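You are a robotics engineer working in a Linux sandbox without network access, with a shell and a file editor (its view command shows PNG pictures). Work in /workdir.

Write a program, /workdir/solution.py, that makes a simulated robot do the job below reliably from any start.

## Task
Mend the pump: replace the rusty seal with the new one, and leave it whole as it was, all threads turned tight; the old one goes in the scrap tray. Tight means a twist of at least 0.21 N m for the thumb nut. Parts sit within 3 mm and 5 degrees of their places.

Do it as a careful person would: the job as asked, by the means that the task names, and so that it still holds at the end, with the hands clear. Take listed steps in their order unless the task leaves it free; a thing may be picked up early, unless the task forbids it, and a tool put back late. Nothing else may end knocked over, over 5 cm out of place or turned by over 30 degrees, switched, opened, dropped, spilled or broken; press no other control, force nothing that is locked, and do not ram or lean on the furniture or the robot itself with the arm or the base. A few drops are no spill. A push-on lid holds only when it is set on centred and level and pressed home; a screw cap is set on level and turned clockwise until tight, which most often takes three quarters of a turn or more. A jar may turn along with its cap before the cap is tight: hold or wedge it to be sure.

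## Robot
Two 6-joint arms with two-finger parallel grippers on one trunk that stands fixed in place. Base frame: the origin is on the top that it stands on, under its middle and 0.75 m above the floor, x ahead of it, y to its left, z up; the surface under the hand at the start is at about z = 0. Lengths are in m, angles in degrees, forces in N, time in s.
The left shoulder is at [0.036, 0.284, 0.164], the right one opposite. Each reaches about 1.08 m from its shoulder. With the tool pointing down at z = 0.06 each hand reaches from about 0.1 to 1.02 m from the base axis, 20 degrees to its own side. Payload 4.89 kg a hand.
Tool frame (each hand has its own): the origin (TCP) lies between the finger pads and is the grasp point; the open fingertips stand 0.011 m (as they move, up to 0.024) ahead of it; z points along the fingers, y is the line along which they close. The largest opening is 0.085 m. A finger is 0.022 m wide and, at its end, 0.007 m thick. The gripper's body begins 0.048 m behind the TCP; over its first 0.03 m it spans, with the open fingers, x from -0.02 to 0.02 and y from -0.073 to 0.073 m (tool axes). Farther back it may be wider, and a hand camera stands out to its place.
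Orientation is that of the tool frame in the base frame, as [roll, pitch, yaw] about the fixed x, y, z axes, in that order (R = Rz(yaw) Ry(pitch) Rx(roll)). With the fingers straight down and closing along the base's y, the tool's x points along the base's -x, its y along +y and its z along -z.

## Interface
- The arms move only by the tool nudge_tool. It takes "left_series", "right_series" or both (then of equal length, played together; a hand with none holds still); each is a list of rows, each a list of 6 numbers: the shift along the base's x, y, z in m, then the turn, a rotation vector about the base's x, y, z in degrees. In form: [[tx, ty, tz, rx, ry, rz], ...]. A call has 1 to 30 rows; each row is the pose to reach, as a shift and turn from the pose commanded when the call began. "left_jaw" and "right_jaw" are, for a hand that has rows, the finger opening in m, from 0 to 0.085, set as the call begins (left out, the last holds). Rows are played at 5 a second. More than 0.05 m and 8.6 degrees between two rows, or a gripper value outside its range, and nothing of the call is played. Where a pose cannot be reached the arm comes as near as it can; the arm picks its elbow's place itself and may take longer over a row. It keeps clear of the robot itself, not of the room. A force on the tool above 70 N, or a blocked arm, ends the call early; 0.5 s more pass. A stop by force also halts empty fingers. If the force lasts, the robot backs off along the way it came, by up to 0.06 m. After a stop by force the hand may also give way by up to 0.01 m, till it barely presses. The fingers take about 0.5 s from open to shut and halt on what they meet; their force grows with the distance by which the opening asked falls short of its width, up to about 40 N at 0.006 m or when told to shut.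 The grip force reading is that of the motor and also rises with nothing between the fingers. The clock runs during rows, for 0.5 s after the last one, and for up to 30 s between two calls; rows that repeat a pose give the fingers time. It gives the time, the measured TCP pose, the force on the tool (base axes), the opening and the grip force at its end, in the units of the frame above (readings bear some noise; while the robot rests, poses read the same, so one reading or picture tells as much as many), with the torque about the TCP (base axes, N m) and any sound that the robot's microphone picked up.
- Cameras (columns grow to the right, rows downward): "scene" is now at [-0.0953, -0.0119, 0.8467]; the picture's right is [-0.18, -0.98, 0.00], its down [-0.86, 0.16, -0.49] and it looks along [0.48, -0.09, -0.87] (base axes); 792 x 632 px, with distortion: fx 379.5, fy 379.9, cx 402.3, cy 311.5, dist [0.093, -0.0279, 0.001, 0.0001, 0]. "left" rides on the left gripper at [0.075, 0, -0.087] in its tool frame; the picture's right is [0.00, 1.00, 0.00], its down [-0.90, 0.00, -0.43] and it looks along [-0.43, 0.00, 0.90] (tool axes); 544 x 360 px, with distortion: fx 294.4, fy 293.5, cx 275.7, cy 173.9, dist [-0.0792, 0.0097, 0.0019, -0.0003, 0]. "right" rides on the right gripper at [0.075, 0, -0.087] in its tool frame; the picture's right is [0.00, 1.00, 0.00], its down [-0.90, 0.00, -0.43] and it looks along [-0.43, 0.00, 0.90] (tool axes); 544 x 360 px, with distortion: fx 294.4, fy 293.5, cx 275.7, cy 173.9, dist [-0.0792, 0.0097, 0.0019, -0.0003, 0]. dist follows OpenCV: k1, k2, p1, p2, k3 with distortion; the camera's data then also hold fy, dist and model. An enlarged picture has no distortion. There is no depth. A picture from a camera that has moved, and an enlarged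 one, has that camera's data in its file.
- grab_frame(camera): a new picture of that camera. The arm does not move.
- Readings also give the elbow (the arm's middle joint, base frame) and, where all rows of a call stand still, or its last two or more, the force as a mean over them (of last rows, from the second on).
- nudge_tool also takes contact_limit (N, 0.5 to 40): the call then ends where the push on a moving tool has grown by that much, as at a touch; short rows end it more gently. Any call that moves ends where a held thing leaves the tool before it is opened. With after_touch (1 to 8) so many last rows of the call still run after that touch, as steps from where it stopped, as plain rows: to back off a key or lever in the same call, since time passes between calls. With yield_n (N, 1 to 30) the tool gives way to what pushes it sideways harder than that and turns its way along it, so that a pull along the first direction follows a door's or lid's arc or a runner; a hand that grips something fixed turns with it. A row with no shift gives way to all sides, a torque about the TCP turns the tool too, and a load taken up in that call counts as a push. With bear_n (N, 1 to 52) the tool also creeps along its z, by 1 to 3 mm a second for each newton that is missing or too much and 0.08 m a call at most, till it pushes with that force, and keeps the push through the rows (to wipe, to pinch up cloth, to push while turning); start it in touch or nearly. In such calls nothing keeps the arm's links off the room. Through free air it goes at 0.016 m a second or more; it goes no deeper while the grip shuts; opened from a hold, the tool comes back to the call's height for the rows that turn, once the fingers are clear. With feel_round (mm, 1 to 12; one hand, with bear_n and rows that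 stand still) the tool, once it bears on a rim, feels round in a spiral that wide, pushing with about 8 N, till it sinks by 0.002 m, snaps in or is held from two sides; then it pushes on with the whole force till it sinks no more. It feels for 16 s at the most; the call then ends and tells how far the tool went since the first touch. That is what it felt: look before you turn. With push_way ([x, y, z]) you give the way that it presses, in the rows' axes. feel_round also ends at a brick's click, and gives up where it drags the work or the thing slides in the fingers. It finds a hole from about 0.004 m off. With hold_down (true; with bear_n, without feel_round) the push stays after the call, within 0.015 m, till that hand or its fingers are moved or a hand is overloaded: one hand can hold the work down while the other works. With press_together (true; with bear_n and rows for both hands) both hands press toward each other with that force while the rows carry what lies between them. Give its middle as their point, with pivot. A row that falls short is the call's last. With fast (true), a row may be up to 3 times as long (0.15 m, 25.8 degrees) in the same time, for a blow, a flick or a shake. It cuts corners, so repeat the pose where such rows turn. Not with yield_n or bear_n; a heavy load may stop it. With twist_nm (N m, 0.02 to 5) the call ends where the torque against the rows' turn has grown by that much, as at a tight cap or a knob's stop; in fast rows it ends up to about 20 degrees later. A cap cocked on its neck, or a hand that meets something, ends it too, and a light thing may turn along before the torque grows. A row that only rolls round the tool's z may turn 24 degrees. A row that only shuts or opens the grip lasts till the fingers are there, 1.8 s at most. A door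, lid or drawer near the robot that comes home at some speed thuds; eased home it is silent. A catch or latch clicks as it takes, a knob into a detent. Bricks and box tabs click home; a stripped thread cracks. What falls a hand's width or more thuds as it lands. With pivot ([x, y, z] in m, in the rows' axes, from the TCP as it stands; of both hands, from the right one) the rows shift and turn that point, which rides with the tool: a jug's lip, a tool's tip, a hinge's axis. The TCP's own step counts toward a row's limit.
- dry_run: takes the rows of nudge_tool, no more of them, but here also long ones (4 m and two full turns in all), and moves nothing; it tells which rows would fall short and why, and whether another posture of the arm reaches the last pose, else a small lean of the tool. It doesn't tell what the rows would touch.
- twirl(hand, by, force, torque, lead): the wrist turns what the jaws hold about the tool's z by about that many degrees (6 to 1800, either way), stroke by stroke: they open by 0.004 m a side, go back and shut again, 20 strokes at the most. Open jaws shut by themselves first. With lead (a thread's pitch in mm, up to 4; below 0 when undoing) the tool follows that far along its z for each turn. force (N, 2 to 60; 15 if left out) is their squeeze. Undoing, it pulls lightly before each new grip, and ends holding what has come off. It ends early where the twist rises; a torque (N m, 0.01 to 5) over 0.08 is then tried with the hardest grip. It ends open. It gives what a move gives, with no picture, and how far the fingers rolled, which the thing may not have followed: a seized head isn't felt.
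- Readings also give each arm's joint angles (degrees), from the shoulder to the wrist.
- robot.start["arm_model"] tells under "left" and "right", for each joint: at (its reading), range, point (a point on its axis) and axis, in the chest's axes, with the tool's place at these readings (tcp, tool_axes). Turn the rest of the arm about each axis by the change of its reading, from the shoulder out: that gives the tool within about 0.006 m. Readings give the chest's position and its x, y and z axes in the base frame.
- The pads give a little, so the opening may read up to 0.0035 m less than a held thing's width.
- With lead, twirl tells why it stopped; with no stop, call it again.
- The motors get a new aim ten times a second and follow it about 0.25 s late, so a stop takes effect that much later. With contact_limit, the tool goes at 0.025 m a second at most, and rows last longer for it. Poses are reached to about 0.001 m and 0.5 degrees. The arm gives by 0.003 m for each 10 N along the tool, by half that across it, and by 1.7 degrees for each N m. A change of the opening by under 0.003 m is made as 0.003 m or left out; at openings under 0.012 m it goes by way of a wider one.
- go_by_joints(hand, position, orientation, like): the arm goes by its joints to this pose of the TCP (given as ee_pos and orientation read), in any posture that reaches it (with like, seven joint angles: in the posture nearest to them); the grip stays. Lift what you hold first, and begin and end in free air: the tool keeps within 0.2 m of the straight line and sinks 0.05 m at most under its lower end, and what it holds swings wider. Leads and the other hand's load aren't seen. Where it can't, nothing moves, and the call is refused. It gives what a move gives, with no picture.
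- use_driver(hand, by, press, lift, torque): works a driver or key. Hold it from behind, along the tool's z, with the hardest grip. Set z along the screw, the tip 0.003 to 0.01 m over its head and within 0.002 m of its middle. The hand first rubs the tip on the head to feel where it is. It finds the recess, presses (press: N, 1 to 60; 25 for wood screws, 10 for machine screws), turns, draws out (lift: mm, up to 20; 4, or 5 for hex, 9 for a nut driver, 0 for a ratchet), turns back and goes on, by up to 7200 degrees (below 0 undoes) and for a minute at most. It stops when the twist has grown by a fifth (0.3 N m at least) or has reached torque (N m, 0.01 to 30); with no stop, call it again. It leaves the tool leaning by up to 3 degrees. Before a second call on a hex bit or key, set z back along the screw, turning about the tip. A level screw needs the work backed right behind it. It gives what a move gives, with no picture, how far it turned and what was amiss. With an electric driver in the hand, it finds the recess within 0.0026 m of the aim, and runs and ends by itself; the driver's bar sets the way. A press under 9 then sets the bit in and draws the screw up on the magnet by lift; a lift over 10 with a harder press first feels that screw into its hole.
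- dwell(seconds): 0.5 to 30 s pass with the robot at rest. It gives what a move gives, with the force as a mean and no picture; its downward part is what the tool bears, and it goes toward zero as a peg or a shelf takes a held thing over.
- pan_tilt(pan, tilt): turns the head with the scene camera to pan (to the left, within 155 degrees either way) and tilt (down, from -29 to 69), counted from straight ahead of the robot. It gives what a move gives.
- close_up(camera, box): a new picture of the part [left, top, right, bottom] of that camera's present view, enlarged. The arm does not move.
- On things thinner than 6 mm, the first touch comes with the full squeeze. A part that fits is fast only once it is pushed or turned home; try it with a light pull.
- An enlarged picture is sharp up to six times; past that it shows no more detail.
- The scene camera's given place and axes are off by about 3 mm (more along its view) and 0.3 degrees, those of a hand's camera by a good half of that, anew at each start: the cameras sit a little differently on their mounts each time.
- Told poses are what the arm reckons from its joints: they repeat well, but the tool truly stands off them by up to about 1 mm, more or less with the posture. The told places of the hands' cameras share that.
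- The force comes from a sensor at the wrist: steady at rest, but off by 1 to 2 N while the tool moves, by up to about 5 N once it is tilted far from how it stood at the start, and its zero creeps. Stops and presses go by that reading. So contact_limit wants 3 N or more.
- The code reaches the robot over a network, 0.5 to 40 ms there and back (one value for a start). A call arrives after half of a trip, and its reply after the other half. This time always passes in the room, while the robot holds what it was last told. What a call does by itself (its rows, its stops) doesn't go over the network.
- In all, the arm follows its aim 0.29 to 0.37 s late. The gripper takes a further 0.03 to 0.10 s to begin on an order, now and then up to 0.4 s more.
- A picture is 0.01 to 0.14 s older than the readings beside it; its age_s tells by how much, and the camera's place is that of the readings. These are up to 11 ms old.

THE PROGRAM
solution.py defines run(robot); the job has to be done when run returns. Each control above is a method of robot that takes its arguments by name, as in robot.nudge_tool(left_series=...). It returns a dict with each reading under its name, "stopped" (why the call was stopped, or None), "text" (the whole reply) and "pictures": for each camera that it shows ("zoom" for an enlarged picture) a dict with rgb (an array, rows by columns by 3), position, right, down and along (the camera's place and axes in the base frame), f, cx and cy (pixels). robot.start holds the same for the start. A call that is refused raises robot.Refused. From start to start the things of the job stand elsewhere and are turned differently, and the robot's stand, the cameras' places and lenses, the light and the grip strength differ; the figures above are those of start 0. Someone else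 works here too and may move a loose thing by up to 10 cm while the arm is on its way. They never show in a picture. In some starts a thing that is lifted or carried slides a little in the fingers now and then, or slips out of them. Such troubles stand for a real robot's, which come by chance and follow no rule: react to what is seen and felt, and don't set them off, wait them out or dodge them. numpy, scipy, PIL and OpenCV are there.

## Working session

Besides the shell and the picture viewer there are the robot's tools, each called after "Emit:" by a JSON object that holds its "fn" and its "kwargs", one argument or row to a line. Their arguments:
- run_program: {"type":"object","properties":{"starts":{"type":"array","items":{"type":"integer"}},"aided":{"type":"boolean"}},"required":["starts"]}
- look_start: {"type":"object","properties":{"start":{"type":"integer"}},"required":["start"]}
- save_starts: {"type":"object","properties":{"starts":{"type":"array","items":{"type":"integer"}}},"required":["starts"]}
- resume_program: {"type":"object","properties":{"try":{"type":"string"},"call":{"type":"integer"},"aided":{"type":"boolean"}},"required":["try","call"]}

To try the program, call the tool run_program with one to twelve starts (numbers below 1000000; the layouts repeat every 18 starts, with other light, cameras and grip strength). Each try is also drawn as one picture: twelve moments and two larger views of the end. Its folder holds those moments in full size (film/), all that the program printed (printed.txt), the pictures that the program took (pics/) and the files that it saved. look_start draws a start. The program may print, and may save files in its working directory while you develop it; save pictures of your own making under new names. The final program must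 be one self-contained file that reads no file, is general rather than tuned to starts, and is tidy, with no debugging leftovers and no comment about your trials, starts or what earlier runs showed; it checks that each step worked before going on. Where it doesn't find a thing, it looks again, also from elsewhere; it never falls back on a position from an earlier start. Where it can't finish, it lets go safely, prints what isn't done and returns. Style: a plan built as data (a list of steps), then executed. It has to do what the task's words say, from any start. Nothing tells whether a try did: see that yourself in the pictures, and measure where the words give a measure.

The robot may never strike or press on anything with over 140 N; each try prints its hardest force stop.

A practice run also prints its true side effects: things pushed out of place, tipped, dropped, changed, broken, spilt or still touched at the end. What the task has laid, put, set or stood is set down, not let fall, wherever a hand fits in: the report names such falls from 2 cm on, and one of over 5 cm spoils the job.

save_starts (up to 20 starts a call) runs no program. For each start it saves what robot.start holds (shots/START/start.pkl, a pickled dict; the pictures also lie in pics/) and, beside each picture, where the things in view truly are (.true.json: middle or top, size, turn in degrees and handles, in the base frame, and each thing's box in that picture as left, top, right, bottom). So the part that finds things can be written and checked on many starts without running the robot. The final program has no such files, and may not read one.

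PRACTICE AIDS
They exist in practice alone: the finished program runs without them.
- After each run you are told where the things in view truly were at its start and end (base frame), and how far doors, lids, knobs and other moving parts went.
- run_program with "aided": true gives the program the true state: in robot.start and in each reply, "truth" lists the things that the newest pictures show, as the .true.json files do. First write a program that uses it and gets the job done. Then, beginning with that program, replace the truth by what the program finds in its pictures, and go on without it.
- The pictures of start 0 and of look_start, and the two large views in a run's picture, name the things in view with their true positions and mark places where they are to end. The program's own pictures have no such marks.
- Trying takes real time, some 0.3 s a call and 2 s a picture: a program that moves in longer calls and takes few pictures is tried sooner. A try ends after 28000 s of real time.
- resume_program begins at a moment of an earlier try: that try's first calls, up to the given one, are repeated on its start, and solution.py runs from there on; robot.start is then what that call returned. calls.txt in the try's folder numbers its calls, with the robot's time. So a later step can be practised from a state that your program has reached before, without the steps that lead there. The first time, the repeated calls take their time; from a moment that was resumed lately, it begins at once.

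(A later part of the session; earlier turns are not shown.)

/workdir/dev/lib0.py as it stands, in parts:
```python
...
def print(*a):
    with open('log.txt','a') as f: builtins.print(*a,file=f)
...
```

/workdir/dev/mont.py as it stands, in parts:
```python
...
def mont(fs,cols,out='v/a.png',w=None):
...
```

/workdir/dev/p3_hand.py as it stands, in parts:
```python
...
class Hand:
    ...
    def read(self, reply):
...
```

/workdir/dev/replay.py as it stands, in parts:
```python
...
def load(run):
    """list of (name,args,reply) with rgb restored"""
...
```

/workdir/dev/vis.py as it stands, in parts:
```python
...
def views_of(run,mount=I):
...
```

```bash
cd /workdir; cat dev/p2_vision.py
```

```text
# ---------------------------------------------------------------- pictures

class View:
    """A picture of a hand's camera, with the place of the camera and of the fingers."""

    def __init__(self, picture, tool, gap, mount):
        self.image = cv2.GaussianBlur(np.asarray(picture["rgb"], np.float32), (0, 0), 0.9)
        self.focal = np.array([picture["f"], picture.get("fy", picture["f"])], float)
        self.middle = np.array([picture["cx"], picture["cy"]], float)
        self.dist = np.array(picture.get("dist", np.zeros(5)), float)
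        axes = Rotation.from_matrix(np.array([picture[k] for k in ("right", "down", "along")], float).T)
        self.camera = Pose(np.array(picture["position"], float), axes.as_matrix()) * mount
        self.tool, self.gap = tool, gap

    def project(self, P):
        Q = (P - self.camera.p) @ self.camera.R
        x, y = np.moveaxis(np.clip(Q[..., :2] / np.maximum(Q[..., 2:], 1e-6), -1.6, 1.6), -1, 0)
        (k1, k2, p1, p2, k3), r2 = self.dist, x * x + y * y
        scale = 1 + r2 * (k1 + r2 * (k2 + r2 * k3))
        bent = np.stack([x * scale + 2 * p1 * x * y + p2 * (r2 + 2 * x * x),
                         y * scale + 2 * p2 * x * y + p1 * (r2 + 2 * y * y)], -1)
        return bent * self.focal + self.middle

    def sample(self, image, P):
        """The image's values where the points, in rows and columns, show in the picture."""
        u, v = np.moveaxis(self.project(P).astype(np.float32), -1, 0)
        return cv2.remap(image, u, v, cv2.INTER_LINEAR, borderMode=cv2.BORDER_REPLICATE)

    def pixel_size(self, p):
        return float(np.linalg.norm(p - self.camera.p) / self.focal[0])

    def shows(self, P):
        """Which points lie within the picture and not behind a finger."""
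        uv = self.project(P)
        seen = ((uv > 2) & (uv < np.array(self.image.shape[1::-1]) - 3)).all(-1)
        seen &= (P - self.camera.p) @ self.camera.R[:, 2] > 0.02
        local = self.tool.inverse()
        eye, Q = local.apply(self.camera.p), local.apply(P)
        for back in np.arange(0.0, 0.072, 0.004):
            t = (tip_reach(self.gap) - back - eye[2]) / np.maximum(Q[..., 2] - eye[2], 1e-6)
            x, y = np.abs(eye[0] + t * (Q[..., 0] - eye[0])), np.abs(eye[1] + t * (Q[..., 1] - eye[1]))
            half_width, inner, outer = ((0.012, self.gap / 2, self.gap / 2 + 0.009 + 0.45 * back) if back < 0.04
                                        else (0.022, self.gap / 2 * (0.09 - back) / 0.05, 0.085))
            seen &= ~((t < 1) & (x < half_width) & (y > inner) & (y < outer))
        return seen


# ---------------------------------------------------------------- round things and their edges
# A shape is an array of upright rings, one a row: x, y, outer radius, bore radius, bottom, top.

def rings_mm(*rows):
    return np.array(rows, float).reshape(-1, 6) / 1000


def behind(shape, P, eye, skin=0.0004):
    """Which points the shape hides from the eye; all in the shape's own frame."""
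    x, y, radius, bore, low, high = shape.T
    way = eye - P
    rise = np.where(np.abs(way[:, 2:]) < 1e-9, 1e-9, way[:, 2:])
    t0, t1 = np.sort(np.clip([(low + skin - P[:, 2:]) / rise, (high - skin - P[:, 2:]) / rise], 0, 1), 0)
    px, py, wx, wy = P[:, :1] - x, P[:, 1:2] - y, way[:, :1], way[:, 1:2]
    nearest = np.clip(-(px * wx + py * wy) / (wx * wx + wy * wy + 1e-12), t0, t1)
    r0, r1, r_least = (np.hypot(px + t * wx, py + t * wy) for t in (t0, t1, nearest))
    return ((t1 > t0) & (r_least < radius - skin) & (np.maximum(r0, r1) > np.where(bore > 0, bore + skin, 0))).any(1)


def outline(shape, eye, spacing=0.0022):
    """Points on the shape's edges as seen from the eye, and the edges' directions there."""
    points, directions = [], []
    for x, y, radius, bore, low, high in shape:
        centre = np.array([x, y, 0.0])
        for r in (radius, bore)[:1 + (bore > 0)]:
            out = heading(np.linspace(0, 360, int(2 * np.pi * r / spacing) + 8, endpoint=False))
            points += [centre + r * out + z * UP for z in (low, high)]
            directions += [np.cross(UP, out)] * 2
        if gap_xy(eye, centre) > radius:
            flank = azimuth(eye - centre) + np.degrees(np.arccos(radius / gap_xy(eye, centre))) * np.array([-1, 1])
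            for z in np.arange(low + spacing / 2, high, spacing):
                points.append(centre + radius * heading(flank) + z * UP)
                directions.append(np.array([UP, UP]))
    return np.concatenate(points), np.concatenate(directions)


def in_sight(view, P, bodies):
    """Which points show in the view, clear of the bodies, given as (shape, pose)."""
    seen = view.shows(P)
    for shape, pose in bodies:
        local = pose.inverse()
        seen[seen] = ~behind(shape, local.apply(P[seen]), local.apply(view.camera.p))
    return seen


def visible_edges(view, shape, pose, others=()):
    """The edge points that show in the view, and at each the direction across the edge."""
    points, directions = outline(shape, pose.inverse().apply(view.camera.p))
    P = pose.apply(points)
    across = np.cross(unit(P - view.camera.p), directions @ pose.R.T)
    seen = in_sight(view, P, [(shape, pose), *others]) & (np.linalg.norm(across, axis=1) > 0.25)
    return P[seen], unit(across[seen])


def contrast(a, b):
    """How unlike two colours are; a change of hue counts for more than one of brightness."""
    d = a - b
    grey = d.mean(-1)
    return np.sqrt(grey ** 2 + 2.5 * ((d - grey[..., None]) ** 2).sum(-1))


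def edge_offsets(view, P, across, reach):
    """How far from each point the picture has its edge, and how distinct that is, from 0 to 1."""
    pixel = view.pixel_size(P.mean(0))
    step = max(pixel / 2, reach / 12)
    s = np.arange(-int(max(reach, 1.5 * pixel) / step) - 3, int(max(reach, 1.5 * pixel) / step) + 4) * step
    colours = view.sample(view.image, P[:, None] + s[:, None] * across[:, None])
    slope = contrast(colours[:, 4:], colours[:, :-4]) / (colours.mean((1, 2))[:, None] + 25)
    s, rows = s[2:-2], np.arange(len(P))
    inner = slope[:, 1:-1]
    peaks = np.where((inner >= slope[:, :-2]) & (inner > slope[:, 2:]), inner, 0)
    best = np.argmax(np.sqrt(peaks) / (1 + (s[1:-1] / s[-1]) ** 2), 1)
    before, at, after = (slope[rows, best + k] for k in range(3))
    offset = s[best + 1] + step * np.clip(0.5 * (before - after) / np.minimum(before - 2 * at + after, -1e-9), -1, 1)
    return offset, np.clip((peaks[rows, best] - 0.025) / 0.06, 0, 1)


@dataclass
class Fit:
    """Where a shape's edges agree best with the pictures, and how many of them do."""
    pose: Pose
    matched: float
    count: int
    mount: Pose = None

    @property
    def share(self):
        return self.matched / max(self.count, 30)


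def fit_edges(views, shape, pose, slack, others=(), axes=np.eye(3), reaches=(2, 1.2, 0.7, 0.5, 0.4), mount_slack=(0, 0)):
    """Move the shape till its edges lie on those in the views.

    slack is how far it may be expected to be off, as a shift (m) and a turn (degrees) along and about
    the axes. With mount_slack (m, degrees) the camera's seat on the hand is corrected as well.
    """
    sigma = np.r_[slack[:3], np.radians(slack[3:]), [mount_slack[0]] * 3, [np.radians(mount_slack[1])] * 3]
    total, mount, lift = np.zeros(12), Pose(np.zeros(3)), shape[:, 4:].mean() * UP
    for reach in np.array(reaches) / 1000:
        pivot, rows, offsets, weights, matched, count = pose.apply(lift), [], [], [], 0.0, 0
        for view in views:
            P, N = visible_edges(view, shape, pose, others)
            if len(P) < 5:
                continue
            offset, distinct = edge_offsets(view, P, N, reach)
            tolerance = max(reach / 2, 0.7 * view.pixel_size(pivot))
            eye = view.camera
            rows.append(np.hstack([N @ axes, np.cross(P - pivot, N) @ axes, -N @ eye.R, -np.cross(P - eye.p, N) @ eye.R]))
            offsets.append(offset)
            weights.append(distinct / tolerance ** 2)
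            matched += float((distinct * np.exp(-0.5 * (offset / (1.5 * tolerance)) ** 2)).sum())
            count += len(P)
        if not rows:
            break
        J, offset, weight = np.vstack(rows) * sigma, np.concatenate(offsets), np.concatenate(weights)
        step = np.zeros(12)
        for _ in range(4):
            w = 0.3 * weight / (1 + weight * (offset - J @ step) ** 2)
            step = np.linalg.solve(J.T @ (J * w[:, None]) + np.eye(12), J.T @ (w * offset) - total)
        total += step
        shift, spin, eye_shift, eye_spin = (step * sigma).reshape(4, 3)
        rotation = turn(np.degrees(axes @ spin))
        pose = Pose(pivot + axes @ shift + rotation @ (pose.p - pivot), rotation @ pose.R)
        if any(mount_slack):
            change = Pose(eye_shift, turn(np.degrees(eye_spin)))
            mount = mount * change
            for view in views:
                view.camera = view.camera * change
    return Fit(pose, matched, count, mount)


def edge_scores(views, shape, pose, shifts, blur, others=()):
    """For each shift of the shape, how well its edges agree with the views, to within the blur."""
    scores = np.zeros(len(shifts))
    for view in views:
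        P, N = visible_edges(view, shape, pose, others)
        if len(P):
            image = cv2.GaussianBlur(view.image, (0, 0), max(0.5 * blur / view.pixel_size(pose.p), 0.3))
            a, b = (view.sample(image, shifts[:, None] + P + side * 0.7 * blur * N) for side in (-1, 1))
            scores += np.tanh(contrast(a, b) / (0.3 * (a + b).mean(-1) / 2 + 8)).sum(1)
    return scores


def grid(radius, step, first=np.array([1.0, 0, 0]), second=np.array([0, 1.0, 0])):
    """Points of a square grid that lie within the radius."""
    s = np.arange(-int(radius / step), int(radius / step) + 1) * step
    points = (s[:, None, None] * first + s[None, :, None] * second).reshape(-1, 3)
    return points[np.linalg.norm(points, axis=1) <= radius]
```

```bash
cd /workdir; cat dev/p3_hand.py; cat dev/harness.py; cat dev/replay.py; cat dev/vis.py; cat dev/mont.py
```

```text
# ---------------------------------------------------------------- moving a hand

ROLL_LIMIT = 168.0


class Hand:
    """One arm with its gripper. It keeps track of the pose that it was last told to hold."""

    def __init__(self, robot, side):
        self.robot, self.side = robot, side
        self.shape = ArmShape(robot.start, side)
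        self.read(robot.start)
        self.aim, self.jaw = self.pose, 0.085

    def read(self, reply):
        def reading(name):
            return np.array(reply[f"{self.side}_{name}"], float)
        self.pose = Pose(reading("ee_pos"), Rotation.from_euler("xyz", reading("orientation"), degrees=True).as_matrix())
        self.force, self.torque = reading("ft_force"), reading("ft_torque")
        self.gap, self.squeeze = float(reading("finger_gap")), float(reading("finger_force"))
        self.stopped = reply.get("stopped")
        if any(key.startswith(f"{self.side} hand out of reach") for key in reply):
            self.stopped = self.stopped or "the pose is out of reach"

    @property
    def roll(self):
        return self.shape.roll(self.aim)

    def play(self, rows, jaw=None, **options):
        """Play one call's rows; returns why it stopped early, or None."""
        rows = np.array(rows, float)
        if jaw is not None:
            self.jaw = options[f"{self.side}_jaw"] = float(jaw)
        self.read(self.robot.nudge_tool(**{f"{self.side}_series": rows.round(6).tolist()}, **options))
        self.aim = self.pose if self.stopped else Pose(self.aim.p + rows[-1, :3], turn(rows[-1, 3:]) @ self.aim.R)
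        return self.stopped

    def follow(self, poses, jaw=None, **options):
        """Go through the poses, one a row, in as few calls as it takes."""
        poses = list(poses)
        while poses:
            rows = []
            while poses and len(rows) < 30:
                rotation = turn_between(self.aim.R, poses[0].R)
                if rows and np.linalg.norm(rotation) > 165:
                    break
                rows.append(np.r_[poses.pop(0).p - self.aim.p, rotation])
            if self.play(rows, jaw, **options):
                break
            jaw = None
        return self.stopped

    def line(self, start, goal, step=0.04):
        """Poses along the straight way, with the wrist rolling the way that keeps it within its range."""
        z0, z1 = start.R[:, 2], goal.R[:, 2]
        roll0, roll1 = self.shape.roll(start), self.shape.roll(goal)
        count = int(np.ceil(max(np.linalg.norm(goal.p - start.p) / step, abs(roll1 - roll0) / 8.0, 1)))
        while True:
            poses = [self.shape.rolled(start.p + t * (goal.p - start.p), unit(z0 + t * (z1 - z0)),
                                       roll0 + t * (roll1 - roll0)) for t in np.arange(1, count + 1) / count]
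            if max(np.linalg.norm(turn_between(a.R, b.R)) for a, b in zip([start] + poses, poses)) < 8.4:
                return poses
            count += 1 + count // 8

    def move(self, goal, jaw=None, step=0.04, rest=0, **options):
        return self.follow(self.line(self.aim, goal, step) + [goal] * rest, jaw, **options)

    def shift(self, d, jaw=None, step=0.04, rest=0, **options):
        return self.move(self.aim.shifted(np.asarray(d, float)), jaw, step, rest, **options)

    def spin(self, angle, advance=0.0, jaw=None, pause=0, rest=0, rate=23.0, **options):
        """Roll by that angle about the tool's z, while going that far along it."""
        z, count = self.aim.R[:, 2], max(int(np.ceil(abs(angle) / rate)), 1)
        steps = np.r_[np.zeros(pause), np.arange(1, count + 1) / count, np.ones(rest)]
        return self.play([np.r_[z * advance, z * angle] * t for t in steps], jaw, **options)

    def set_jaw(self, jaw):
        return self.play([np.zeros(6)], jaw)


# ================= development harness (not part of the final program)
import pickle as _pickle, time as _time, traceback as _tb, builtins as _bi
def note(*a):
    with open('log.txt', 'a') as f: _bi.print(*a, file=f)
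def _things(o):
    t = o.get('truth')
    return (t['things'] if isinstance(t, dict) else t) or []
class _Spy:
    def __init__(s, robot):
        s._r = robot; s.start = robot.start; s.Refused = robot.Refused; s.n = 0; s.pics = 0; s.truth = []; s.last = robot.start
        s._keep('start', {}, robot.start)
    def _keep(s, name, k, o):
        o = dict(o)
        if o.get('pictures'):
            o['pictures'] = {c: {a: b for a, b in p.items() if a != 'rgb'} for c, p in o['pictures'].items()}
        with open('replies.pkl', 'ab') as f: _pickle.dump((name, k, o), f)
    def __getattr__(s, name):
        fn = getattr(s._r, name)
        def call(**k):
            t = _time.time()
            try: o = fn(**k)
            except s.Refused as e:
                note('  REFUSED', name, e); s._keep(name, k, {'refused': str(e)}); raise
            s.n += 1; s._keep(name, k, o)
            if 'time' in o: s.last = o
            if name in ('close_up', 'grab_frame'):
                s.pics += 1; s.truth = _things(o)
                note('  #%d picture %d %s %s' % (s.n, s.pics, name, k))
            elif name != 'dry_run':
                h = k.get('hand') or ('left' if 'left_series' in k else 'right')
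                rows = k.get(h + '_series', [])
                extra = {a: b for a, b in k.items() if 'series' not in a}
                snd = [l for l in o['text'].split('\n') if 'sound' in l or 'hear' in l]
                note('  #%d t=%.0f(%.0fs) %s %s n=%d %s | p %s o %s F %s T %s gap %s %s q6 %s%s%s' % (s.n, o['time'], _time.time() - t, h[0], name[:5], len(rows), extra, o[h + '_ee_pos'], o[h + '_orientation'], o[h + '_ft_force'], o[h + '_ft_torque'], o[h + '_finger_gap'], o[h + '_finger_force'], o[h + '_joint angles'][6], ' STOP ' + o['stopped'][:110] if o['stopped'] else '', ' ' + str(snd) if snd else ''))
            return o
        return call
_plain_run = run
def run(robot):
    try: _plain_run(_Spy(robot))
    except Exception:
        note(_tb.format_exc()); _bi.print(_tb.format_exc()[-600:])
import pickle,glob,cv2,numpy as np
def load(run):
    """list of (name,args,reply) with rgb restored"""
    out=[]
    with open(run+'/replies.pkl','rb') as f:
        while True:
            try: out.append(pickle.load(f))
            except EOFError: break
    fs=[f for f in sorted(glob.glob(run+'/pics/*.png'),key=lambda f:int(f.split('/')[-1].split('_')[0])) if not f.split('/')[-1].startswith('000_')]
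    k=0
    for name,a,o in out:
        if name=='start':
            for c,p in o['pictures'].items(): p['file']=f'{run}/pics/000_{c}.png'
        elif o.get('pictures'):
            for c,p in o['pictures'].items():
                p['file']=fs[k] if k<len(fs) else None; k+=1
    return out
def rgb(p):
    if 'rgb' not in p: p['rgb']=cv2.imread(p['file'])[:,:,::-1].copy()
    return p
def pictures(run):
    """list of (picture, reply)"""
    return [(rgb(list(o['pictures'].values())[0]),o) for n,a,o in load(run) if n in('grab_frame','close_up')]
def things(o):
    t=o.get('truth'); return (t['things'] if isinstance(t,dict) else t) or []
import sys; sys.path.insert(0,'/workdir/dev')
from replay import *; from mont import mont
import json
exec(open('/workdir/dev/p1_geom.py').read()); exec(open('/workdir/dev/p2_vision.py').read())
NOM=Pose(np.array([0.075,0,-0.087]),np.array([[0,1,0],[-0.9022,0,-0.4313],[-0.4313,0,0.9022]]).T)
I=Pose(np.zeros(3))
def mkview(p,gap=0.085,mount=I):
    v=View(p,None,gap,I); v.tool=v.camera*NOM.inverse(); v.camera=v.camera*mount; v.raw=p['rgb']; return v
def views_of(run,mount=I):
    out=[]; gap=0.085
    for n,a,o in load(run):
        if 'right_finger_gap' in o: gap=o['right_finger_gap']
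        if n in('grab_frame','close_up'):
            p=list(o['pictures'].values())[0]
            if p['file'] is None: break
            v=mkview(rgb(p),gap,mount); v.things=things(o); out.append(v)
    return out
def file_view(f,gap,mount=I):
    p=json.load(open(f[:-4]+'.json')); p['file']=f; return mkview(rgb(p),gap,mount)
def overlay(v,bodies,scale=2,others=(),mask=False):
    im=cv2.resize(v.raw[:,:,::-1],None,fx=scale,fy=scale,interpolation=cv2.INTER_CUBIC)
    if mask:
        uu,vv=np.meshgrid(np.arange(0,544,4.),np.arange(0,360,4.)); d=np.stack([(uu-v.middle[0])/v.focal[0],(vv-v.middle[1])/v.focal[1],np.ones_like(uu)],-1)
        P=v.camera.apply(d.reshape(-1,3)*0.3)
        for u in v.project(P[~v.shows(P)]): cv2.circle(im,tuple(((u+0.5)*scale).astype(int).tolist()),1,(255,0,255),-1)
    for shape,pose in bodies:
        P,N=visible_edges(v,shape,pose,others)
        for u in v.project(P): cv2.circle(im,tuple((((u+0.5)*scale-0.5)*16).astype(int).tolist()),16,(0,255,0),-1,cv2.LINE_AA,4)
    return im
def three(*row,yaw=0.):
    return [(*(62*heading(a+yaw)[:2]),*row) for a in (0.,120.,240.)]
def circle_fit(items,shape,k,which,top,reach=0.001,free=(1,1),others=()):
    """items: (view,pose); fit radius/height of one circle of ring(s) k; returns r,z (mm), mean distinctness"""
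    ks=np.atleast_1d(k); r=shape[ks[0],2 if which=='o' else 3]; z=shape[ks[0],5 if top else 4]; r0,z0=r,z
    for it in range(3):
        A,b,w=[],[],[]
        for v,pose in items:
          for k in ks:
            out=heading(np.linspace(0,360,90,endpoint=False)); c=at_height(shape[k],0)
            seen=in_sight(v,pose.apply(c+r0*out+z0*UP),[(shape,pose),*others])
            P=pose.apply(c+r*out+z*UP)[seen]; o=out[seen]@pose.R.T
            if len(P)<3: continue
            N=unit(np.cross(unit(P-v.camera.p),np.cross(UP,o))); off,d=edge_offsets(v,P,N,reach)
            A.append(np.c_[(N*o).sum(1)*free[0],N[:,2]*free[1]]); b.append(off); w.append(d)
        if not A: return None
        A,b,w=np.vstack(A),np.concatenate(b),np.concatenate(w); x=np.zeros(2)
        for _ in range(6):
            ww=w/(1+((b-A@x)/0.0003)**2); x=np.linalg.solve(A.T@(A*ww[:,None])+0.05*np.eye(2),A.T@(ww*b))
        r+=x[0]; z+=x[1]
    return round(r*1000,2),round(z*1000,2),round(float(w.mean()),2),round(float(np.median(np.abs(b-A@x)))*1000,2),len(b)
import sys,cv2,numpy as np
def mont(fs,cols,out='v/a.png',w=None):
    ims=[]
    for f in fs:
        im=cv2.imread(f) if isinstance(f,str) else f
        if w: im=cv2.resize(im,(w,int(w*im.shape[0]/im.shape[1])),interpolation=cv2.INTER_AREA)
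        if isinstance(f,str): cv2.putText(im,f.split('/')[-1][:-4],(5,15),0,0.5,(255,255,255),1)
        ims.append(im)
    H=max(i.shape[0] for i in ims); W=max(i.shape[1] for i in ims)
    ims=[np.pad(i,((0,H-i.shape[0]),(0,W-i.shape[1]),(0,0))) for i in ims]
    while len(ims)%cols: ims.append(np.zeros_like(ims[0]))
    cv2.imwrite(out,np.vstack([np.hstack(ims[i:i+cols]) for i in range(0,len(ims),cols)]))
if __name__=='__main__': mont(sys.argv[2:],int(sys.argv[1]))
```

```bash
cd /workdir; cat dev/e5.py; echo ------; cat dev/e6.py; echo -----; cat dev/e7.py
```

```text
def run(robot):
    b=Bot(robot); h='right'; v=which(robot); print('variant',v)
    C=np.array([0.195,0.1])
    def things(o): return o['truth']['things'] if isinstance(o['truth'],dict) else o['truth']
    def look(box=(170,130,380,320),near=None,r=0.03):
        o=b.call('close_up',camera='right',box=list(box)) if box else b.call('grab_frame',camera='right')
        print('  pic',b.n)
        p=b.pose(h)[0] if near is None else near
        for x in things(o):
            c=x.get('centre',x.get('top'))
            if np.hypot(c[0]-p[0],c[1]-p[1])<r: print('    ',x['name'],c,x['size'],x['yaw'],x.get('tilt'),x.get('foot_top_z'))
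        return things(o)
    def F(): return np.array(b.last[h+'_ft_force'])
    def over(xy,z,yaw=None,jaw=None,zt=0.27):
        p=b.pose(h)[0]
        if p[2]<zt-0.01: b.move(h,[p[0],p[1],zt])
        b.move(h,[xy[0],xy[1],zt],None if yaw is None else down(yaw),jaw=jaw,hold=1)
        b.move(h,[xy[0],xy[1],z],None if yaw is None else down(yaw),hold=1)
    def mid():  # roll wrist to q6=0
        b.rel(h,rv=[0,0,b.last[h+'_joint angles'][6]],turn=24)
    def setdown(xy,dz,jaw):
        over(xy,dz+0.012)
        b.rel(h,[0,0,-0.025],step=0.002,contact_limit=4); b.show(h,'set')
        b.rel(h,jaw=jaw); b.rel(h,[0,0,0.05]); look()
    def undo(c):
        over(c,0.24,-120,0.040)
        b.rel(h,rv=[0,0,b.last[h+'_joint angles'][6]-170],turn=24,hold=1)
        b.move(h,[c[0],c[1],0.188],down(b.yaw(h)),hold=1); b.show(h)
        for k in range(17):
            rows=[[0,0,0,0,0,0]]+[[0,0,0.00118*(i+1)/15,0,0,340*(i+1)/15] for i in range(15)]
            pull=0.0025 if k>=5 else 0
            if pull: rows[-1][2]+=pull; rows[-2][2]+=pull/2
            b.call('nudge_tool',right_series=rows,right_jaw=0.0 if k==0 else 0.025); b.show(h,'stroke %d'%k)
            if pull and F()[2]>-2.5:
                b.rel(h,[0,0,0.003]); b.show(h,'test')
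                if F()[2]>-3:
                    b.rel(h,[0,0,0.02],step=0.004,contact_limit=10); b.show(h,'lift'); look(); return
                pull+=0.003
            b.rel(h,[0,0,-pull],[0,0,-340],turn=24,jaw=0.036)
            if k>=4 and c[0]>0.23: look()
    b.move(h,[0.25,0.0,0.40],down(-135))
    studs=[C+0.062*np.array([np.cos(a),np.sin(a)]) for a in np.radians([0,120,240])]
    spots=[(0.36,0.0),(0.36,-0.06),(0.36,-0.12)]
    undo(studs[0]); mid(); setdown(spots[0],0.027,0.045)
    if v in (7,9):
        b.move(h,[0.36,0.0,0.05]);  look()
        b.move(h,[0.36,0.0,0.027],hold=1); b.rel(h,jaw=0.024); b.show(h,'grip')
        over(studs[0],0.215,-120); look()
        b.rel(h,rv=[0,0,b.last[h+'_joint angles'][6]+170],turn=24,hold=1)
        b.move(h,[*studs[0],0.211],down(b.yaw(h)),hold=1); look()
        b.rel(h,[0,0,-0.025],step=0.002,contact_limit=4); b.show(h,'touch'); look()
        for k in range(18):
            rows=[[0,0,0,0,0,0]]+[[0,0,-0.00118*(i+1)/15,0,0,-340*(i+1)/15] for i in range(15)]
            y0=b.last[h+'_joint angles'][6]
            o=b.call('nudge_tool',right_series=rows,right_jaw=0.025 if v==7 else 0.0,twist_nm=0.15 if v==7 else 0.3); b.show(h,'stroke %d'%k); print(o['text'].split('time:')[0],o['text'].split('chest axes')[-1][50:])
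            stop=o['stopped']
            if stop: b.call('dwell',seconds=0.5); b.show(h,'dwell')
            b.rel(h,jaw=0.036)
            b.rel(h,rv=[0,0,b.last[h+'_joint angles'][6]+170],turn=24); T=look()
            if stop and k>3: break
        o=b.call('twirl',hand=h,by=60,force=40,lead=1.25,torque=0.3); b.show(h,'twirl'); print(o['text'].split('time:')[0],o['text'].split('chest axes')[-1][50:]); look()
        return
    for i in (1,2):
        undo(studs[i]); mid(); setdown(spots[i],0.027,0.045)
    print('NUTS OFF',b.n)
    def views():
        for yaw,z in ((-120,0.26),(-120,0.21),(-30,0.21)):
            over(C,z+0.02,yaw,0.06,zt=0.24); T=look((150,90,400,290),r=0.04)
        return T
    def take(name,T,depth,jaw,spot):
        x=[t for t in T if name in t['name']][0]; top=x['foot_top_z'][1]; foot=x['foot_top_z'][0]
        z=top-depth+0.022
        b.move(h,[*C,z+0.02],down(-180),jaw=jaw,hold=1)
        b.move(h,[*C,z],step=0.004,contact_limit=5); b.show(h,name+' at'); look()
        b.rel(h,jaw=0.0); b.show(h,'grip'); z=b.pose(h)[0][2]
        for k in range(7):
            b.rel(h,[0,0,0.002]); b.show(h,'pull')
            if k>=2 and F()[2]>-3: break
        look()
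        b.rel(h,[0,0,0.04],step=0.008); b.show(h,'up'); look((100,100,450,355))
        setdown(spot,z-foot,jaw)
    over(C,0.25,-180,0.06); T=look(None,r=0.04)
    take('cover',T,0.011,0.05,(0.47,-0.03))
    T=views(); take('diffuser',T,0.011,0.055,(0.45,-0.16))
    T=views(); take('cap',T,0.010,0.036,(0.36,-0.18))
    T=views(); take('impeller',T,0.009,0.04,(0.35,-0.27))
    T=views(); take('rusty',T,0.009,0.036,(0.30,-0.18))
    T=views()
------

def pump_solids(c):
    P=standing(at_height(c,0))
    return [solid_drum(c,0.065,0,0.125),solid_drum(c,0.053,0,0.165),solid_drum(c,0.026,0,0.2),
      solid_box(P,(-0.071,-0.028,0.04),(0,0.028,0.11)),solid_box(P,(0,-0.087,0.12),(0.035,0,0.15))]+[solid_drum(c+0.062*heading(a),0.015,0.135,0.18) for a in (0.,120.,240.)]
def run(robot):
    L,R=Hand(robot,'left'),Hand(robot,'right'); T={}
    def pic(box=None):
        o=robot.close_up(camera='right',box=box) if box else robot.grab_frame(camera='right')
        for x in robot.truth: T[x['name']]=x
        s=[x for x in robot.truth if x['name']=='new seal']
        if s: note('    seal',s[0]['centre'],s[0]['yaw'],s[0].get('tilt'),'err',((R.pose.p-R.aim.p)*1000).round(2),turn_between(R.aim.R,R.pose.R).round(2))
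    L.move(L.shape.rolled(np.array([0.2,0.9,0.45]),-UP,60.))
    for k,roll in enumerate((45,135,-45,-135)):
        if k==0: R.move(R.shape.rolled(np.array([0.25,-0.03,0.43]),-UP,roll),rest=1)
        else: R.spin(roll-R.roll,rest=1)
        pic()
    c=np.array(T['pump cover']['centre'])-[0.009,0,0]; c[2]=0
    for z,roll in ((0.25,-150),(0.25,-30),(0.25,90),(0.31,150),(0.31,30),(0.31,-90)):
        R.move(R.shape.rolled(at_height(c,z),-UP,R.roll)); R.spin(roll-R.roll,rest=1)
        pic([90,10,460,300] if z<0.3 else [130,20,420,240])
    o=robot.dry_run(right_series=[[0,0,0.05,0,0,0],[-0.15,-0.1,-0.2,0,0,0],[1.5,0,0,0,0,0]]); note(o.keys(),o['text'])
    o=robot.dry_run(right_series=[[0,0,0.05,0,0,0]]); note(o['text'],o.get('stopped'))
    # weigh
    R.move(Pose(at_height(c,0.25),tool_down(180.)),jaw=0.05); R.move(Pose(at_height(c,0.205),tool_down(180.)),rest=1); pic([170,130,380,320])
    R.set_jaw(0)
    for i in range(4): R.shift([0,0,0.003],rest=1)
    pic([170,130,380,320])
    R.shift([0,0,-0.012],step=0.003); R.set_jaw(0.05); R.move(Pose(at_height(c,0.3),tool_down(180.)))
    obs=MAST+pump_solids(c)+L.shape.solids(L.aim,0.085)
    Lf=T['leaflet']; obs.append(solid_easel(standing(at_height(Lf['centre'],0),Lf['yaw']+90)*standing([-0.0965,-0.21,0])))
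    tr=T['scrap tray']; obs.append(solid_box(standing(at_height(tr['centre'],0),tr['yaw']),(-0.06,-0.05,0),(0.06,0.05,0.028)))
    R.move(Pose(at_height(tr['centre'],0.3),tool_down(180.))); R.move(Pose(at_height(tr['centre'],0.16),tool_down(180.)),rest=1) if gap_xy(tr['centre'],c)>0.22 and gap_xy(tr['centre'],[0,0])>0.25 else None; pic(); R.move(Pose(at_height(R.aim.p,0.3),R.aim.R))
    spots=[c+[0.25,-0.15,0],c+[0.2,-0.25,0],c+[0.28,-0.22,0],c+[0.2,-0.13,0]]
    for spot in spots:
        for attempt in range(2):
            s=np.array(T['new seal']['centre']); c_=[]
            for lean in (0,10,20):
                for y in np.arange(0,360,10.):
                    Rr=tool_down(y,lean); g=Pose(at_height(s,0.008)-Rr[:,2]*0.018,Rr)
                    cl=R.shape.clearance([g.shifted(h*UP) for h in (0,0.03,0.06,0.1,0.15,0.2,0.27)],0.045,obs).min()
                    if abs(R.shape.roll(g))<160: c_.append((min(cl,0.015)-lean*0.0004-abs(wrap(y-180))*1e-6,cl,y,lean,g))
            _,cl,y,lean,g=max(c_,key=lambda t:t[0]); note('grasp',cl,y,lean)
            if cl<0.008: return
            R.move(Pose(at_height(g.p,0.3),g.R),jaw=0.045); 
            if attempt==0: R.move(g.shifted(0.15*UP),rest=1,contact_limit=None) if False else R.move(g.shifted(0.15*UP),rest=1); pic()
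            R.move(g.shifted(0.05*UP),rest=1); pic([170,40,380,240])
            if gap_xy(s,T['new seal']['centre'])<0.003: break
            note('MOVED'); R.move(Pose(at_height(g.p,0.3),g.R))
        R.move(g,rest=1); pic([190,160,360,300]); R.set_jaw(0); pic([190,160,360,300])
        R.move(Pose(at_height(g.p,0.3),g.R)); pic([190,160,360,300])
        R.move(Pose(at_height(c,0.28),tool_down(180.,lean)),rest=1); pic([190,160,360,300])
        R.move(Pose(at_height(spot,0.28),tool_down(180.,lean)))
        R.move(Pose(at_height(spot,g.p[2]+0.012),tool_down(180.,lean)),rest=1); pic([190,160,360,300])
        if R.gap<0.01:
            note('LOST'); R.move(Pose(at_height(spot,0.3),R.aim.R),jaw=0.085)
            R.move(R.shape.rolled(np.array([0.25,-0.03,0.43]),-UP,45.),rest=1); pic(); R.spin(-180,rest=1); pic()
            continue
        R.shift([0,0,-0.02],step=0.002,contact_limit=4); R.set_jaw(0.045); R.shift([0,0,0.05],rest=1); pic([170,40,380,240])
        R.move(Pose(at_height(spot,0.3),R.aim.R))
-----

def run(robot):
    L,R=Hand(robot,'left'),Hand(robot,'right'); T={}
    def pic(box=None):
        o=robot.close_up(camera='right',box=box) if box else robot.grab_frame(camera='right')
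        for x in robot.truth:
            if x['name'] in T and x['name'] not in('new seal','thumb nut') and 'centre' in x and gap_xy(x['centre'],T[x['name']]['centre'])>0.003: note('MOVED',x['name'],x['centre'])
            T[x['name']]=x
        s=[x for x in robot.truth if x['name']=='new seal']
        if s: note('    seal',s[0]['centre'],s[0]['yaw'],s[0].get('tilt'),'in hand',(R.pose.inverse().apply(s[0]['centre'])*1000).round(1))
        return bool(s)
    def survey():
        R.move(Pose(at_height(R.aim.p,0.3),R.aim.R),jaw=0.085)
        for k,roll in enumerate((45,-45,-135,135)):
            if k==0: R.move(R.shape.rolled(np.array([0.25,-0.03,0.43]),-UP,roll),rest=1)
            else: R.spin(roll-R.roll,rest=1)
            if pic() and 'pump cover' in T: return True
    L.move(L.shape.rolled(np.array([0.2,0.9,0.45]),-UP,60.))
    survey()
    c=np.array(T['pump cover']['centre'])-[0.009,0,0]; c[2]=0
    for i in range(3):
        goal=Pose(at_height(c+0.062*heading(120.*i),0.24),tool_down(180.)); R.move(goal,rest=1)
        for k in range(4):
            e=goal.p-R.pose.p; note('settle',k,(e*1000).round(2))
            if i==2: R.play([np.zeros(6)]*2)
            else: R.play([np.r_[e,0,0,0]]*(1+i))
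    spots=[c+[0.25,-0.15,0],c+[0.2,-0.22,0],c+[0.28,-0.22,0],c+[0.22,-0.13,0]]*2
    for n,spot in enumerate(spots):
        for attempt in range(2):
            s=np.array(T['new seal']['centre']); g=Pose(at_height(s,0.026),tool_down(180. if gap_xy(s,c)>0.21 else 200. if s[0]>0.15 else 160.))
            if gap_xy(s,c)<0.14 or s[1]>0.1 or s[0]>0.52: note('GIVE UP'); return
            R.move(Pose(at_height(g.p,0.27),g.R),jaw=0.045); R.move(g.shifted(0.06*UP),rest=1)
            if not pic(): note('MOVED out of sight'); survey()
            if gap_xy(s,T['new seal']['centre'])<0.003: break
            note('MOVED seal',T['new seal']['centre']); R.move(Pose(at_height(g.p,0.27),g.R))
        R.move(g); R.set_jaw(0); note('LIFT',n)
        lost=R.move(Pose(at_height(g.p,0.27),g.R)) or R.move(Pose(at_height(c,0.27),tool_down(180.))) or R.move(Pose(at_height(spot,0.27),tool_down(180.))) or R.move(Pose(at_height(spot,0.045),tool_down(180.)),rest=1)
        if lost or R.gap<0.005:
            note('LOST',n); robot.dwell(seconds=2)
            if not survey(): note('GONE'); return
            continue
        pic([190,160,360,300])
        R.shift([0,0,-0.026],step=0.003,contact_limit=4); R.set_jaw(0.045); R.shift([0,0,0.05],rest=1); pic([170,40,380,240])
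        R.move(Pose(at_height(spot,0.27),R.aim.R))
```

View /workdir/start0/pics/000_scene.png

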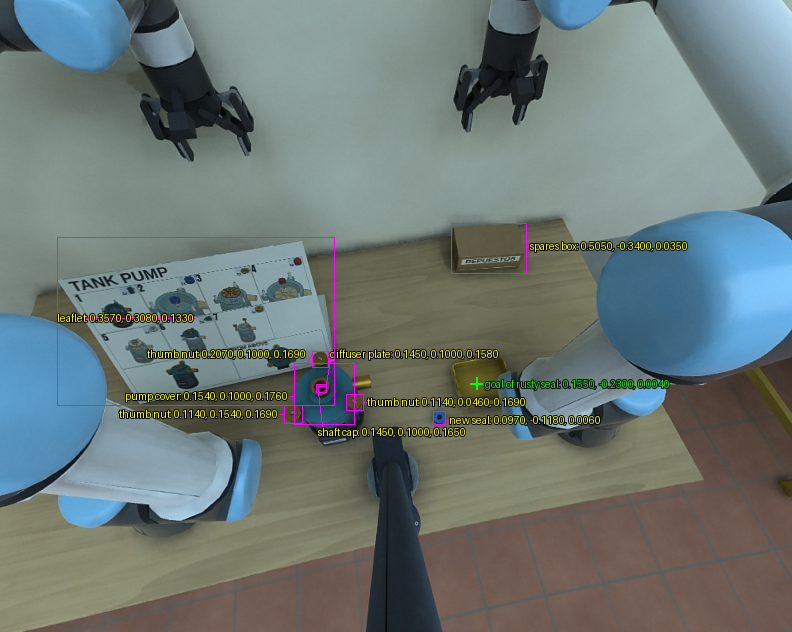

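```bash
cd /workdir; ls runs/008_start4/pics | tr '\n' ' '; cat dev/m008.py; grep -n "pic\|cover\|diffuser\|cap\|impeller\|rusty" runs/008_start4/printed.txt | tail -150 | cut -c1-160
```

```text
000_left.json 000_left.png 000_right.json 000_right.png 000_scene.json 000_scene.png 022_zoom.json 022_zoom.png 026_zoom.json 026_zoom.png 031_zoom.json 031_zoom.png 041_zoom.json 041_zoom.png 070_zoom.json 070_zoom.png 079_zoom.json 079_zoom.png 106_zoom.json 106_zoom.png 115_zoom.json 115_zoom.png 119_right.json 119_right.png 122_zoom.json 122_zoom.png 129_zoom.json 129_zoom.png 131_zoom.json 131_zoom.png 139_zoom.json 139_zoom.png 143_zoom.json 143_zoom.png 146_zoom.json 146_zoom.png 149_zoom.json 149_zoom.png 153_zoom.json 153_zoom.png 158_zoom.json 158_zoom.png 160_zoom.json 160_zoom.png 168_zoom.json 168_zoom.png 172_zoom.json 172_zoom.png 175_zoom.json 175_zoom.png 178_zoom.json 178_zoom.png 182_zoom.json 182_zoom.png 188_zoom.json 188_zoom.png 190_zoom.json 190_zoom.png 198_zoom.json 198_zoom.png 202_zoom.json 202_zoom.png 205_zoom.json 205_zoom.png 208_zoom.json 208_zoom.png 212_zoom.json 212_zoom.png 217_zoom.json 217_zoom.png 219_zoom.json 219_zoom.png 226_zoom.json 226_zoom.png 231_zoom.json 231_zoom.png 234_zoom.json 234_zoom.png 237_zoom.json 237_zoom.png 240_zoom.json 240_zoom.png 246_zoom.json 246_zoom.png 248_zoom.json 248_zoom.png 255_zoom.json 255_zoom.png 259_zoom.json 259_zoom.png 263_zoom.json 263_zoom.png 266_zoom.json 266_zoom.png exec(open('dev/vis.py').read())
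D='runs/008_start4/pics/'
def fv(n,gap,m=I): return file_view(glob.glob(D+f'{n:03d}_*.png')[0],gap,m)
BODY=rings_mm((0,0,54,42.5,147,154),(0,0,54,38,125,147),(0,0,54,0,110,125),(0,0,5,0,125,162),*three(9,0,140,154),*three(4,0,154,179))
COVER=rings_mm((0,0,53.8,0,0,7),(0,0,24.9,11,7,25.7),(0,0,15.9,11,25.7,44),*three(9,5,0,7))
def up(S,z): S=S.copy(); S[:,4:]+=z; return S
pose=standing([0.195,0.1,0])
cal=[fv(n,0.06) for n in (143,146,149,172,175,178,202,205,208,231,234,237,259,263,266)]
f=fit_edges(cal,BODY[[0,4,5,6,7,8,9]],pose,(0.003,0.003,0,0,0,1),reaches=(4,3,2,1.2,0.7),mount_slack=(0.002,0.2)); M=f.mount; pose=f.pose
S=np.vstack([up(COVER,0.154),BODY[7:]])
vs=[fv(119,0.06,M),fv(122,0.05,M)]; g=fit_edges(vs,S,pose,(0.0002,0.0002,0,0,0,0.2),reaches=(2,1.2,0.7,0.5),mount_slack=(0.002,0.1))
print(pose.p,pose.yaw,M.p*1000,g.mount.p*1000,g.share)
```

```bash
cd /workdir; python3 -c "
import json
for s in range(18):
    import glob
    d={}
    for f in glob.glob(f'shots/{s}/pics/*.true.json'):
        t=json.load(open(f)); t=t['things'] if isinstance(t,dict) else t
        for x in t: d[x['name']]=x
    print(s,' | '.join('%s %s %s'%(k,[round(a,3) for a in d[k].get('centre',[0,0])[:2]],d[k].get('yaw')) for k in ('shaft cap','pump cover','scrap tray','new seal','leaflet','spares box') if k in d))
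print(d.keys()); print(json.dumps(d['pump cover']))
"
```

```text
0 shaft cap [0.145, 0.1] -90.0 | pump cover [0.154, 0.1] -90.0 | new seal [0.097, -0.118] -12.0 | leaflet [0.357, 0.308] -88.0 | spares box [0.505, -0.34] -96.0
1 pump cover [0.204, 0.05] -90.0 | new seal [0.258, -0.127] 113.0 | spares box [0.555, -0.39] -96.0
2 shaft cap [0.195, 0.1] -90.0 | pump cover [0.204, 0.1] -90.0 | scrap tray [0.167, -0.083] -124.0 | new seal [0.088, 0.171] -123.0 | leaflet [0.422, 0.36] -94.0
3 shaft cap [0.195, 0.15] -90.0 | pump cover [0.204, 0.15] -90.0 | new seal [0.344, 0.208] 106.0 | leaflet [0.5, 0.313] -89.0
4 shaft cap [0.195, 0.1] -90.0 | pump cover [0.204, 0.1] -90.0 | new seal [0.258, -0.096] 155.0 | leaflet [0.466, 0.287] -71.0
5 shaft cap [0.195, 0.1] -90.0 | pump cover [0.204, 0.1] -90.0 | new seal [0.031, -0.206] -1.0 | leaflet [0.467, 0.293] -88.0 | spares box [0.555, -0.34] -96.0
6 shaft cap [0.195, 0.1] -90.0 | pump cover [0.204, 0.1] -90.0 | new seal [0.265, -0.06] 152.0 | leaflet [0.454, 0.359] -92.0 | spares box [0.555, -0.34] -96.0
7 shaft cap [0.195, 0.1] -90.0 | pump cover [0.204, 0.1] -90.0 | new seal [0.064, -0.064] 81.0 | leaflet [0.46, 0.359] -75.0 | spares box [0.555, -0.34] -96.0
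8 shaft cap [0.195, 0.1] -90.0 | pump cover [0.204, 0.1] -90.0 | new seal [0.209, -0.073] 122.0 | leaflet [0.393, 0.45] -80.0
9 shaft cap [0.195, 0.1] -90.0 | pump cover [0.204, 0.1] -90.0 | new seal [0.079, -0.116] -50.0 | leaflet [0.526, 0.34] -89.0 | spares box [0.555, -0.34] -96.0
10 shaft cap [0.195, 0.1] -90.0 | pump cover [0.204, 0.1] -90.0 | new seal [0.211, -0.228] -67.0 | leaflet [0.482, 0.39] -90.0 | spares box [0.555, -0.34] -96.0
11 pump cover [0.154, 0.05] -90.0 | new seal [0.385, 0.012] 63.0 | leaflet [0.374, 0.328] -91.0
12 pump cover [0.204, 0.1] -90.0 | new seal [0.075, 0.145] 147.0 | leaflet [0.432, 0.371] -78.0
13 pump cover [0.204, 0.15] -90.0 | new seal [0.327, -0.037] -18.0 | leaflet [0.39, 0.486] -87.0 | spares box [0.555, -0.29] -96.0
14 pump cover [0.154, 0.0] -90.0 | new seal [-0.002, -0.194] -136.0 | spares box [0.505, -0.44] -96.0
15 pump cover [0.204, 0.15] -90.0 | new seal [0.216, -0.006] 140.0 | leaflet [0.427, 0.461] -73.0
16 pump cover [0.204, 0.05] -90.0 | new seal [0.072, 0.093] 169.0 | leaflet [0.423, 0.216] -92.0
17 pump cover [0.204, 0.1] -90.0 | new seal [0.271, -0.1] -28.0 | leaflet [0.442, 0.392] -103.0 | spares box [0.555, -0.34] -96.0
dict_keys(['new seal', 'pump cover', 'thumb nut', 'leaflet', 'spares box'])
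{"name": "pump cover", "centre": [0.204, 0.1, 0.176], "size": [0.127, 0.126, 0.044], "yaw": -90.0, "tilt": 0, "foot_top_z": [0.154, 0.198]}
```

```bash
cd /workdir; python3 -c "
import sys; sys.path.insert(0,'dev')
from mont import mont
D='runs/008_start4/pics/'
mont([D+f for f in ['119_right.png','131_zoom.png','146_zoom.png','160_zoom.png','175_zoom.png','190_zoom.png','205_zoom.png','219_zoom.png','234_zoom.png','248_zoom.png','263_zoom.png','226_zoom.png']],4,'v/a.png',w=480)
"
```

```text
(no output)
```

View /workdir/v/a.png

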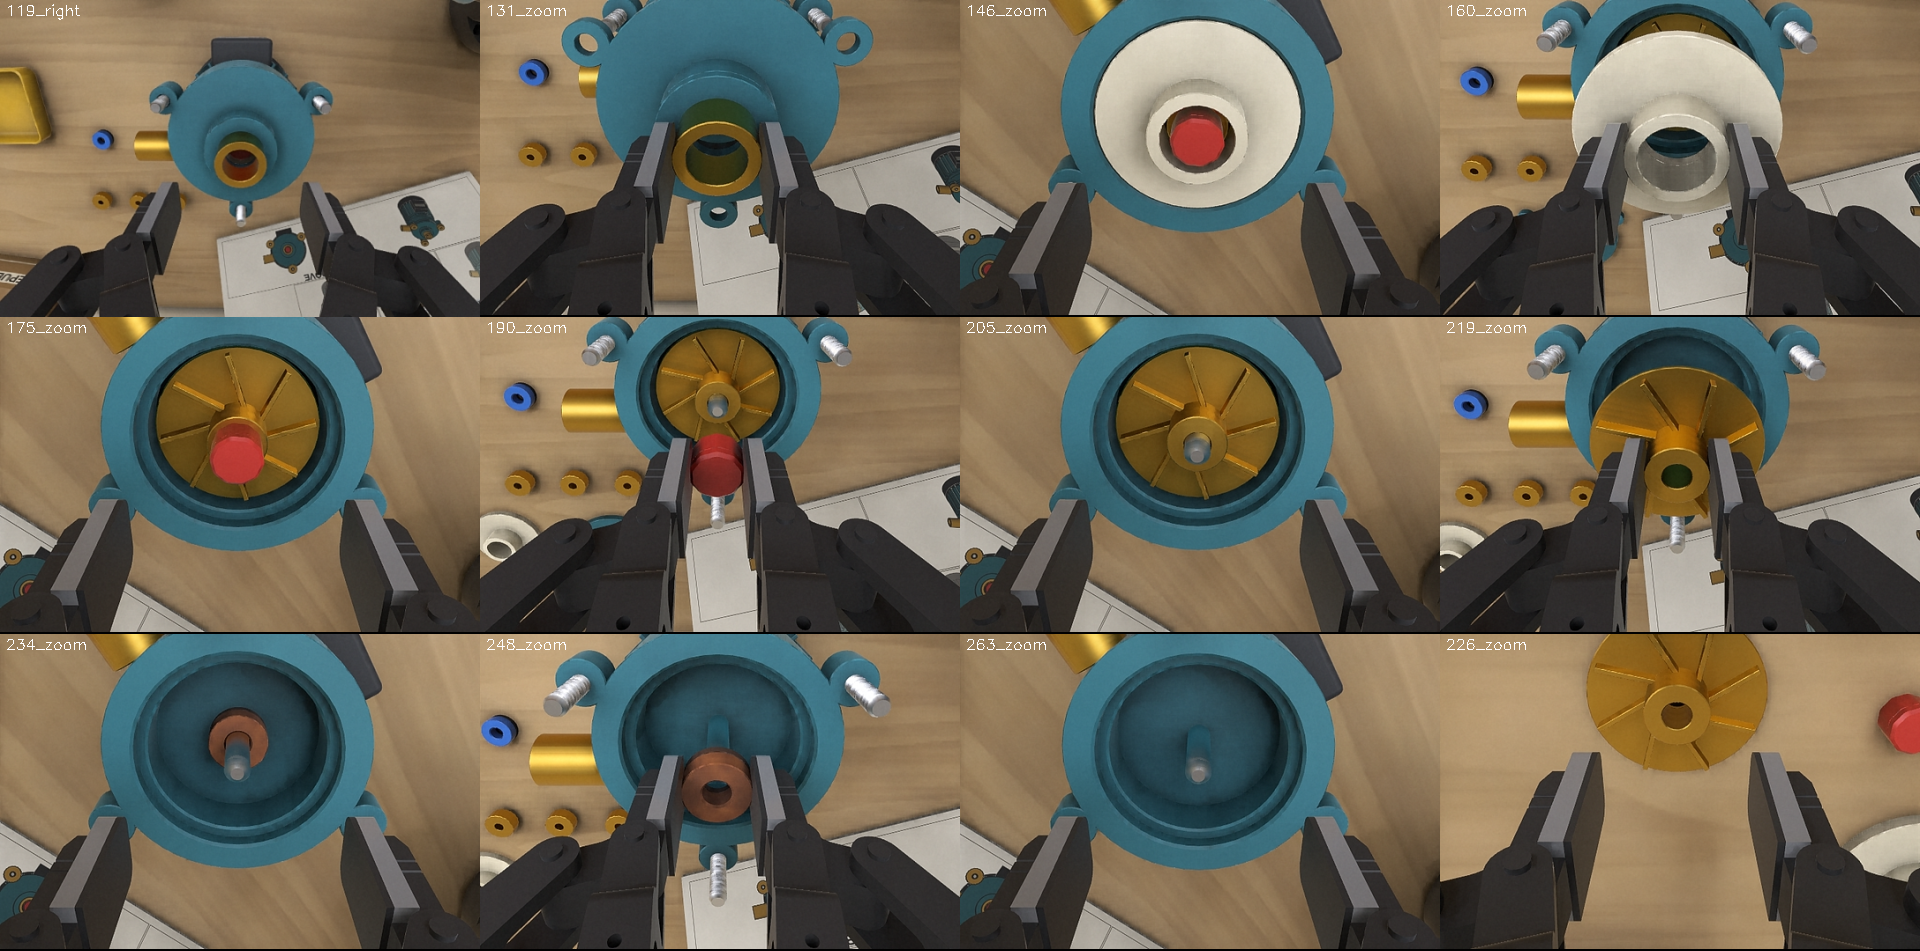

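```bash
cd /workdir; cat > dev/t1.py <<'E'
exec(open('dev/vis.py').read())
ims=[]
for r in ['009_start18','009_start20','009_start23','009_start29']:
    vs=views_of('runs/'+r)
    ims+= [v.raw[:,:,::-1] for v in vs[:4]]
mont(ims,4,'v/a.png',w=480)
E
python3 dev/t1.py
```

```text
(no output)
```

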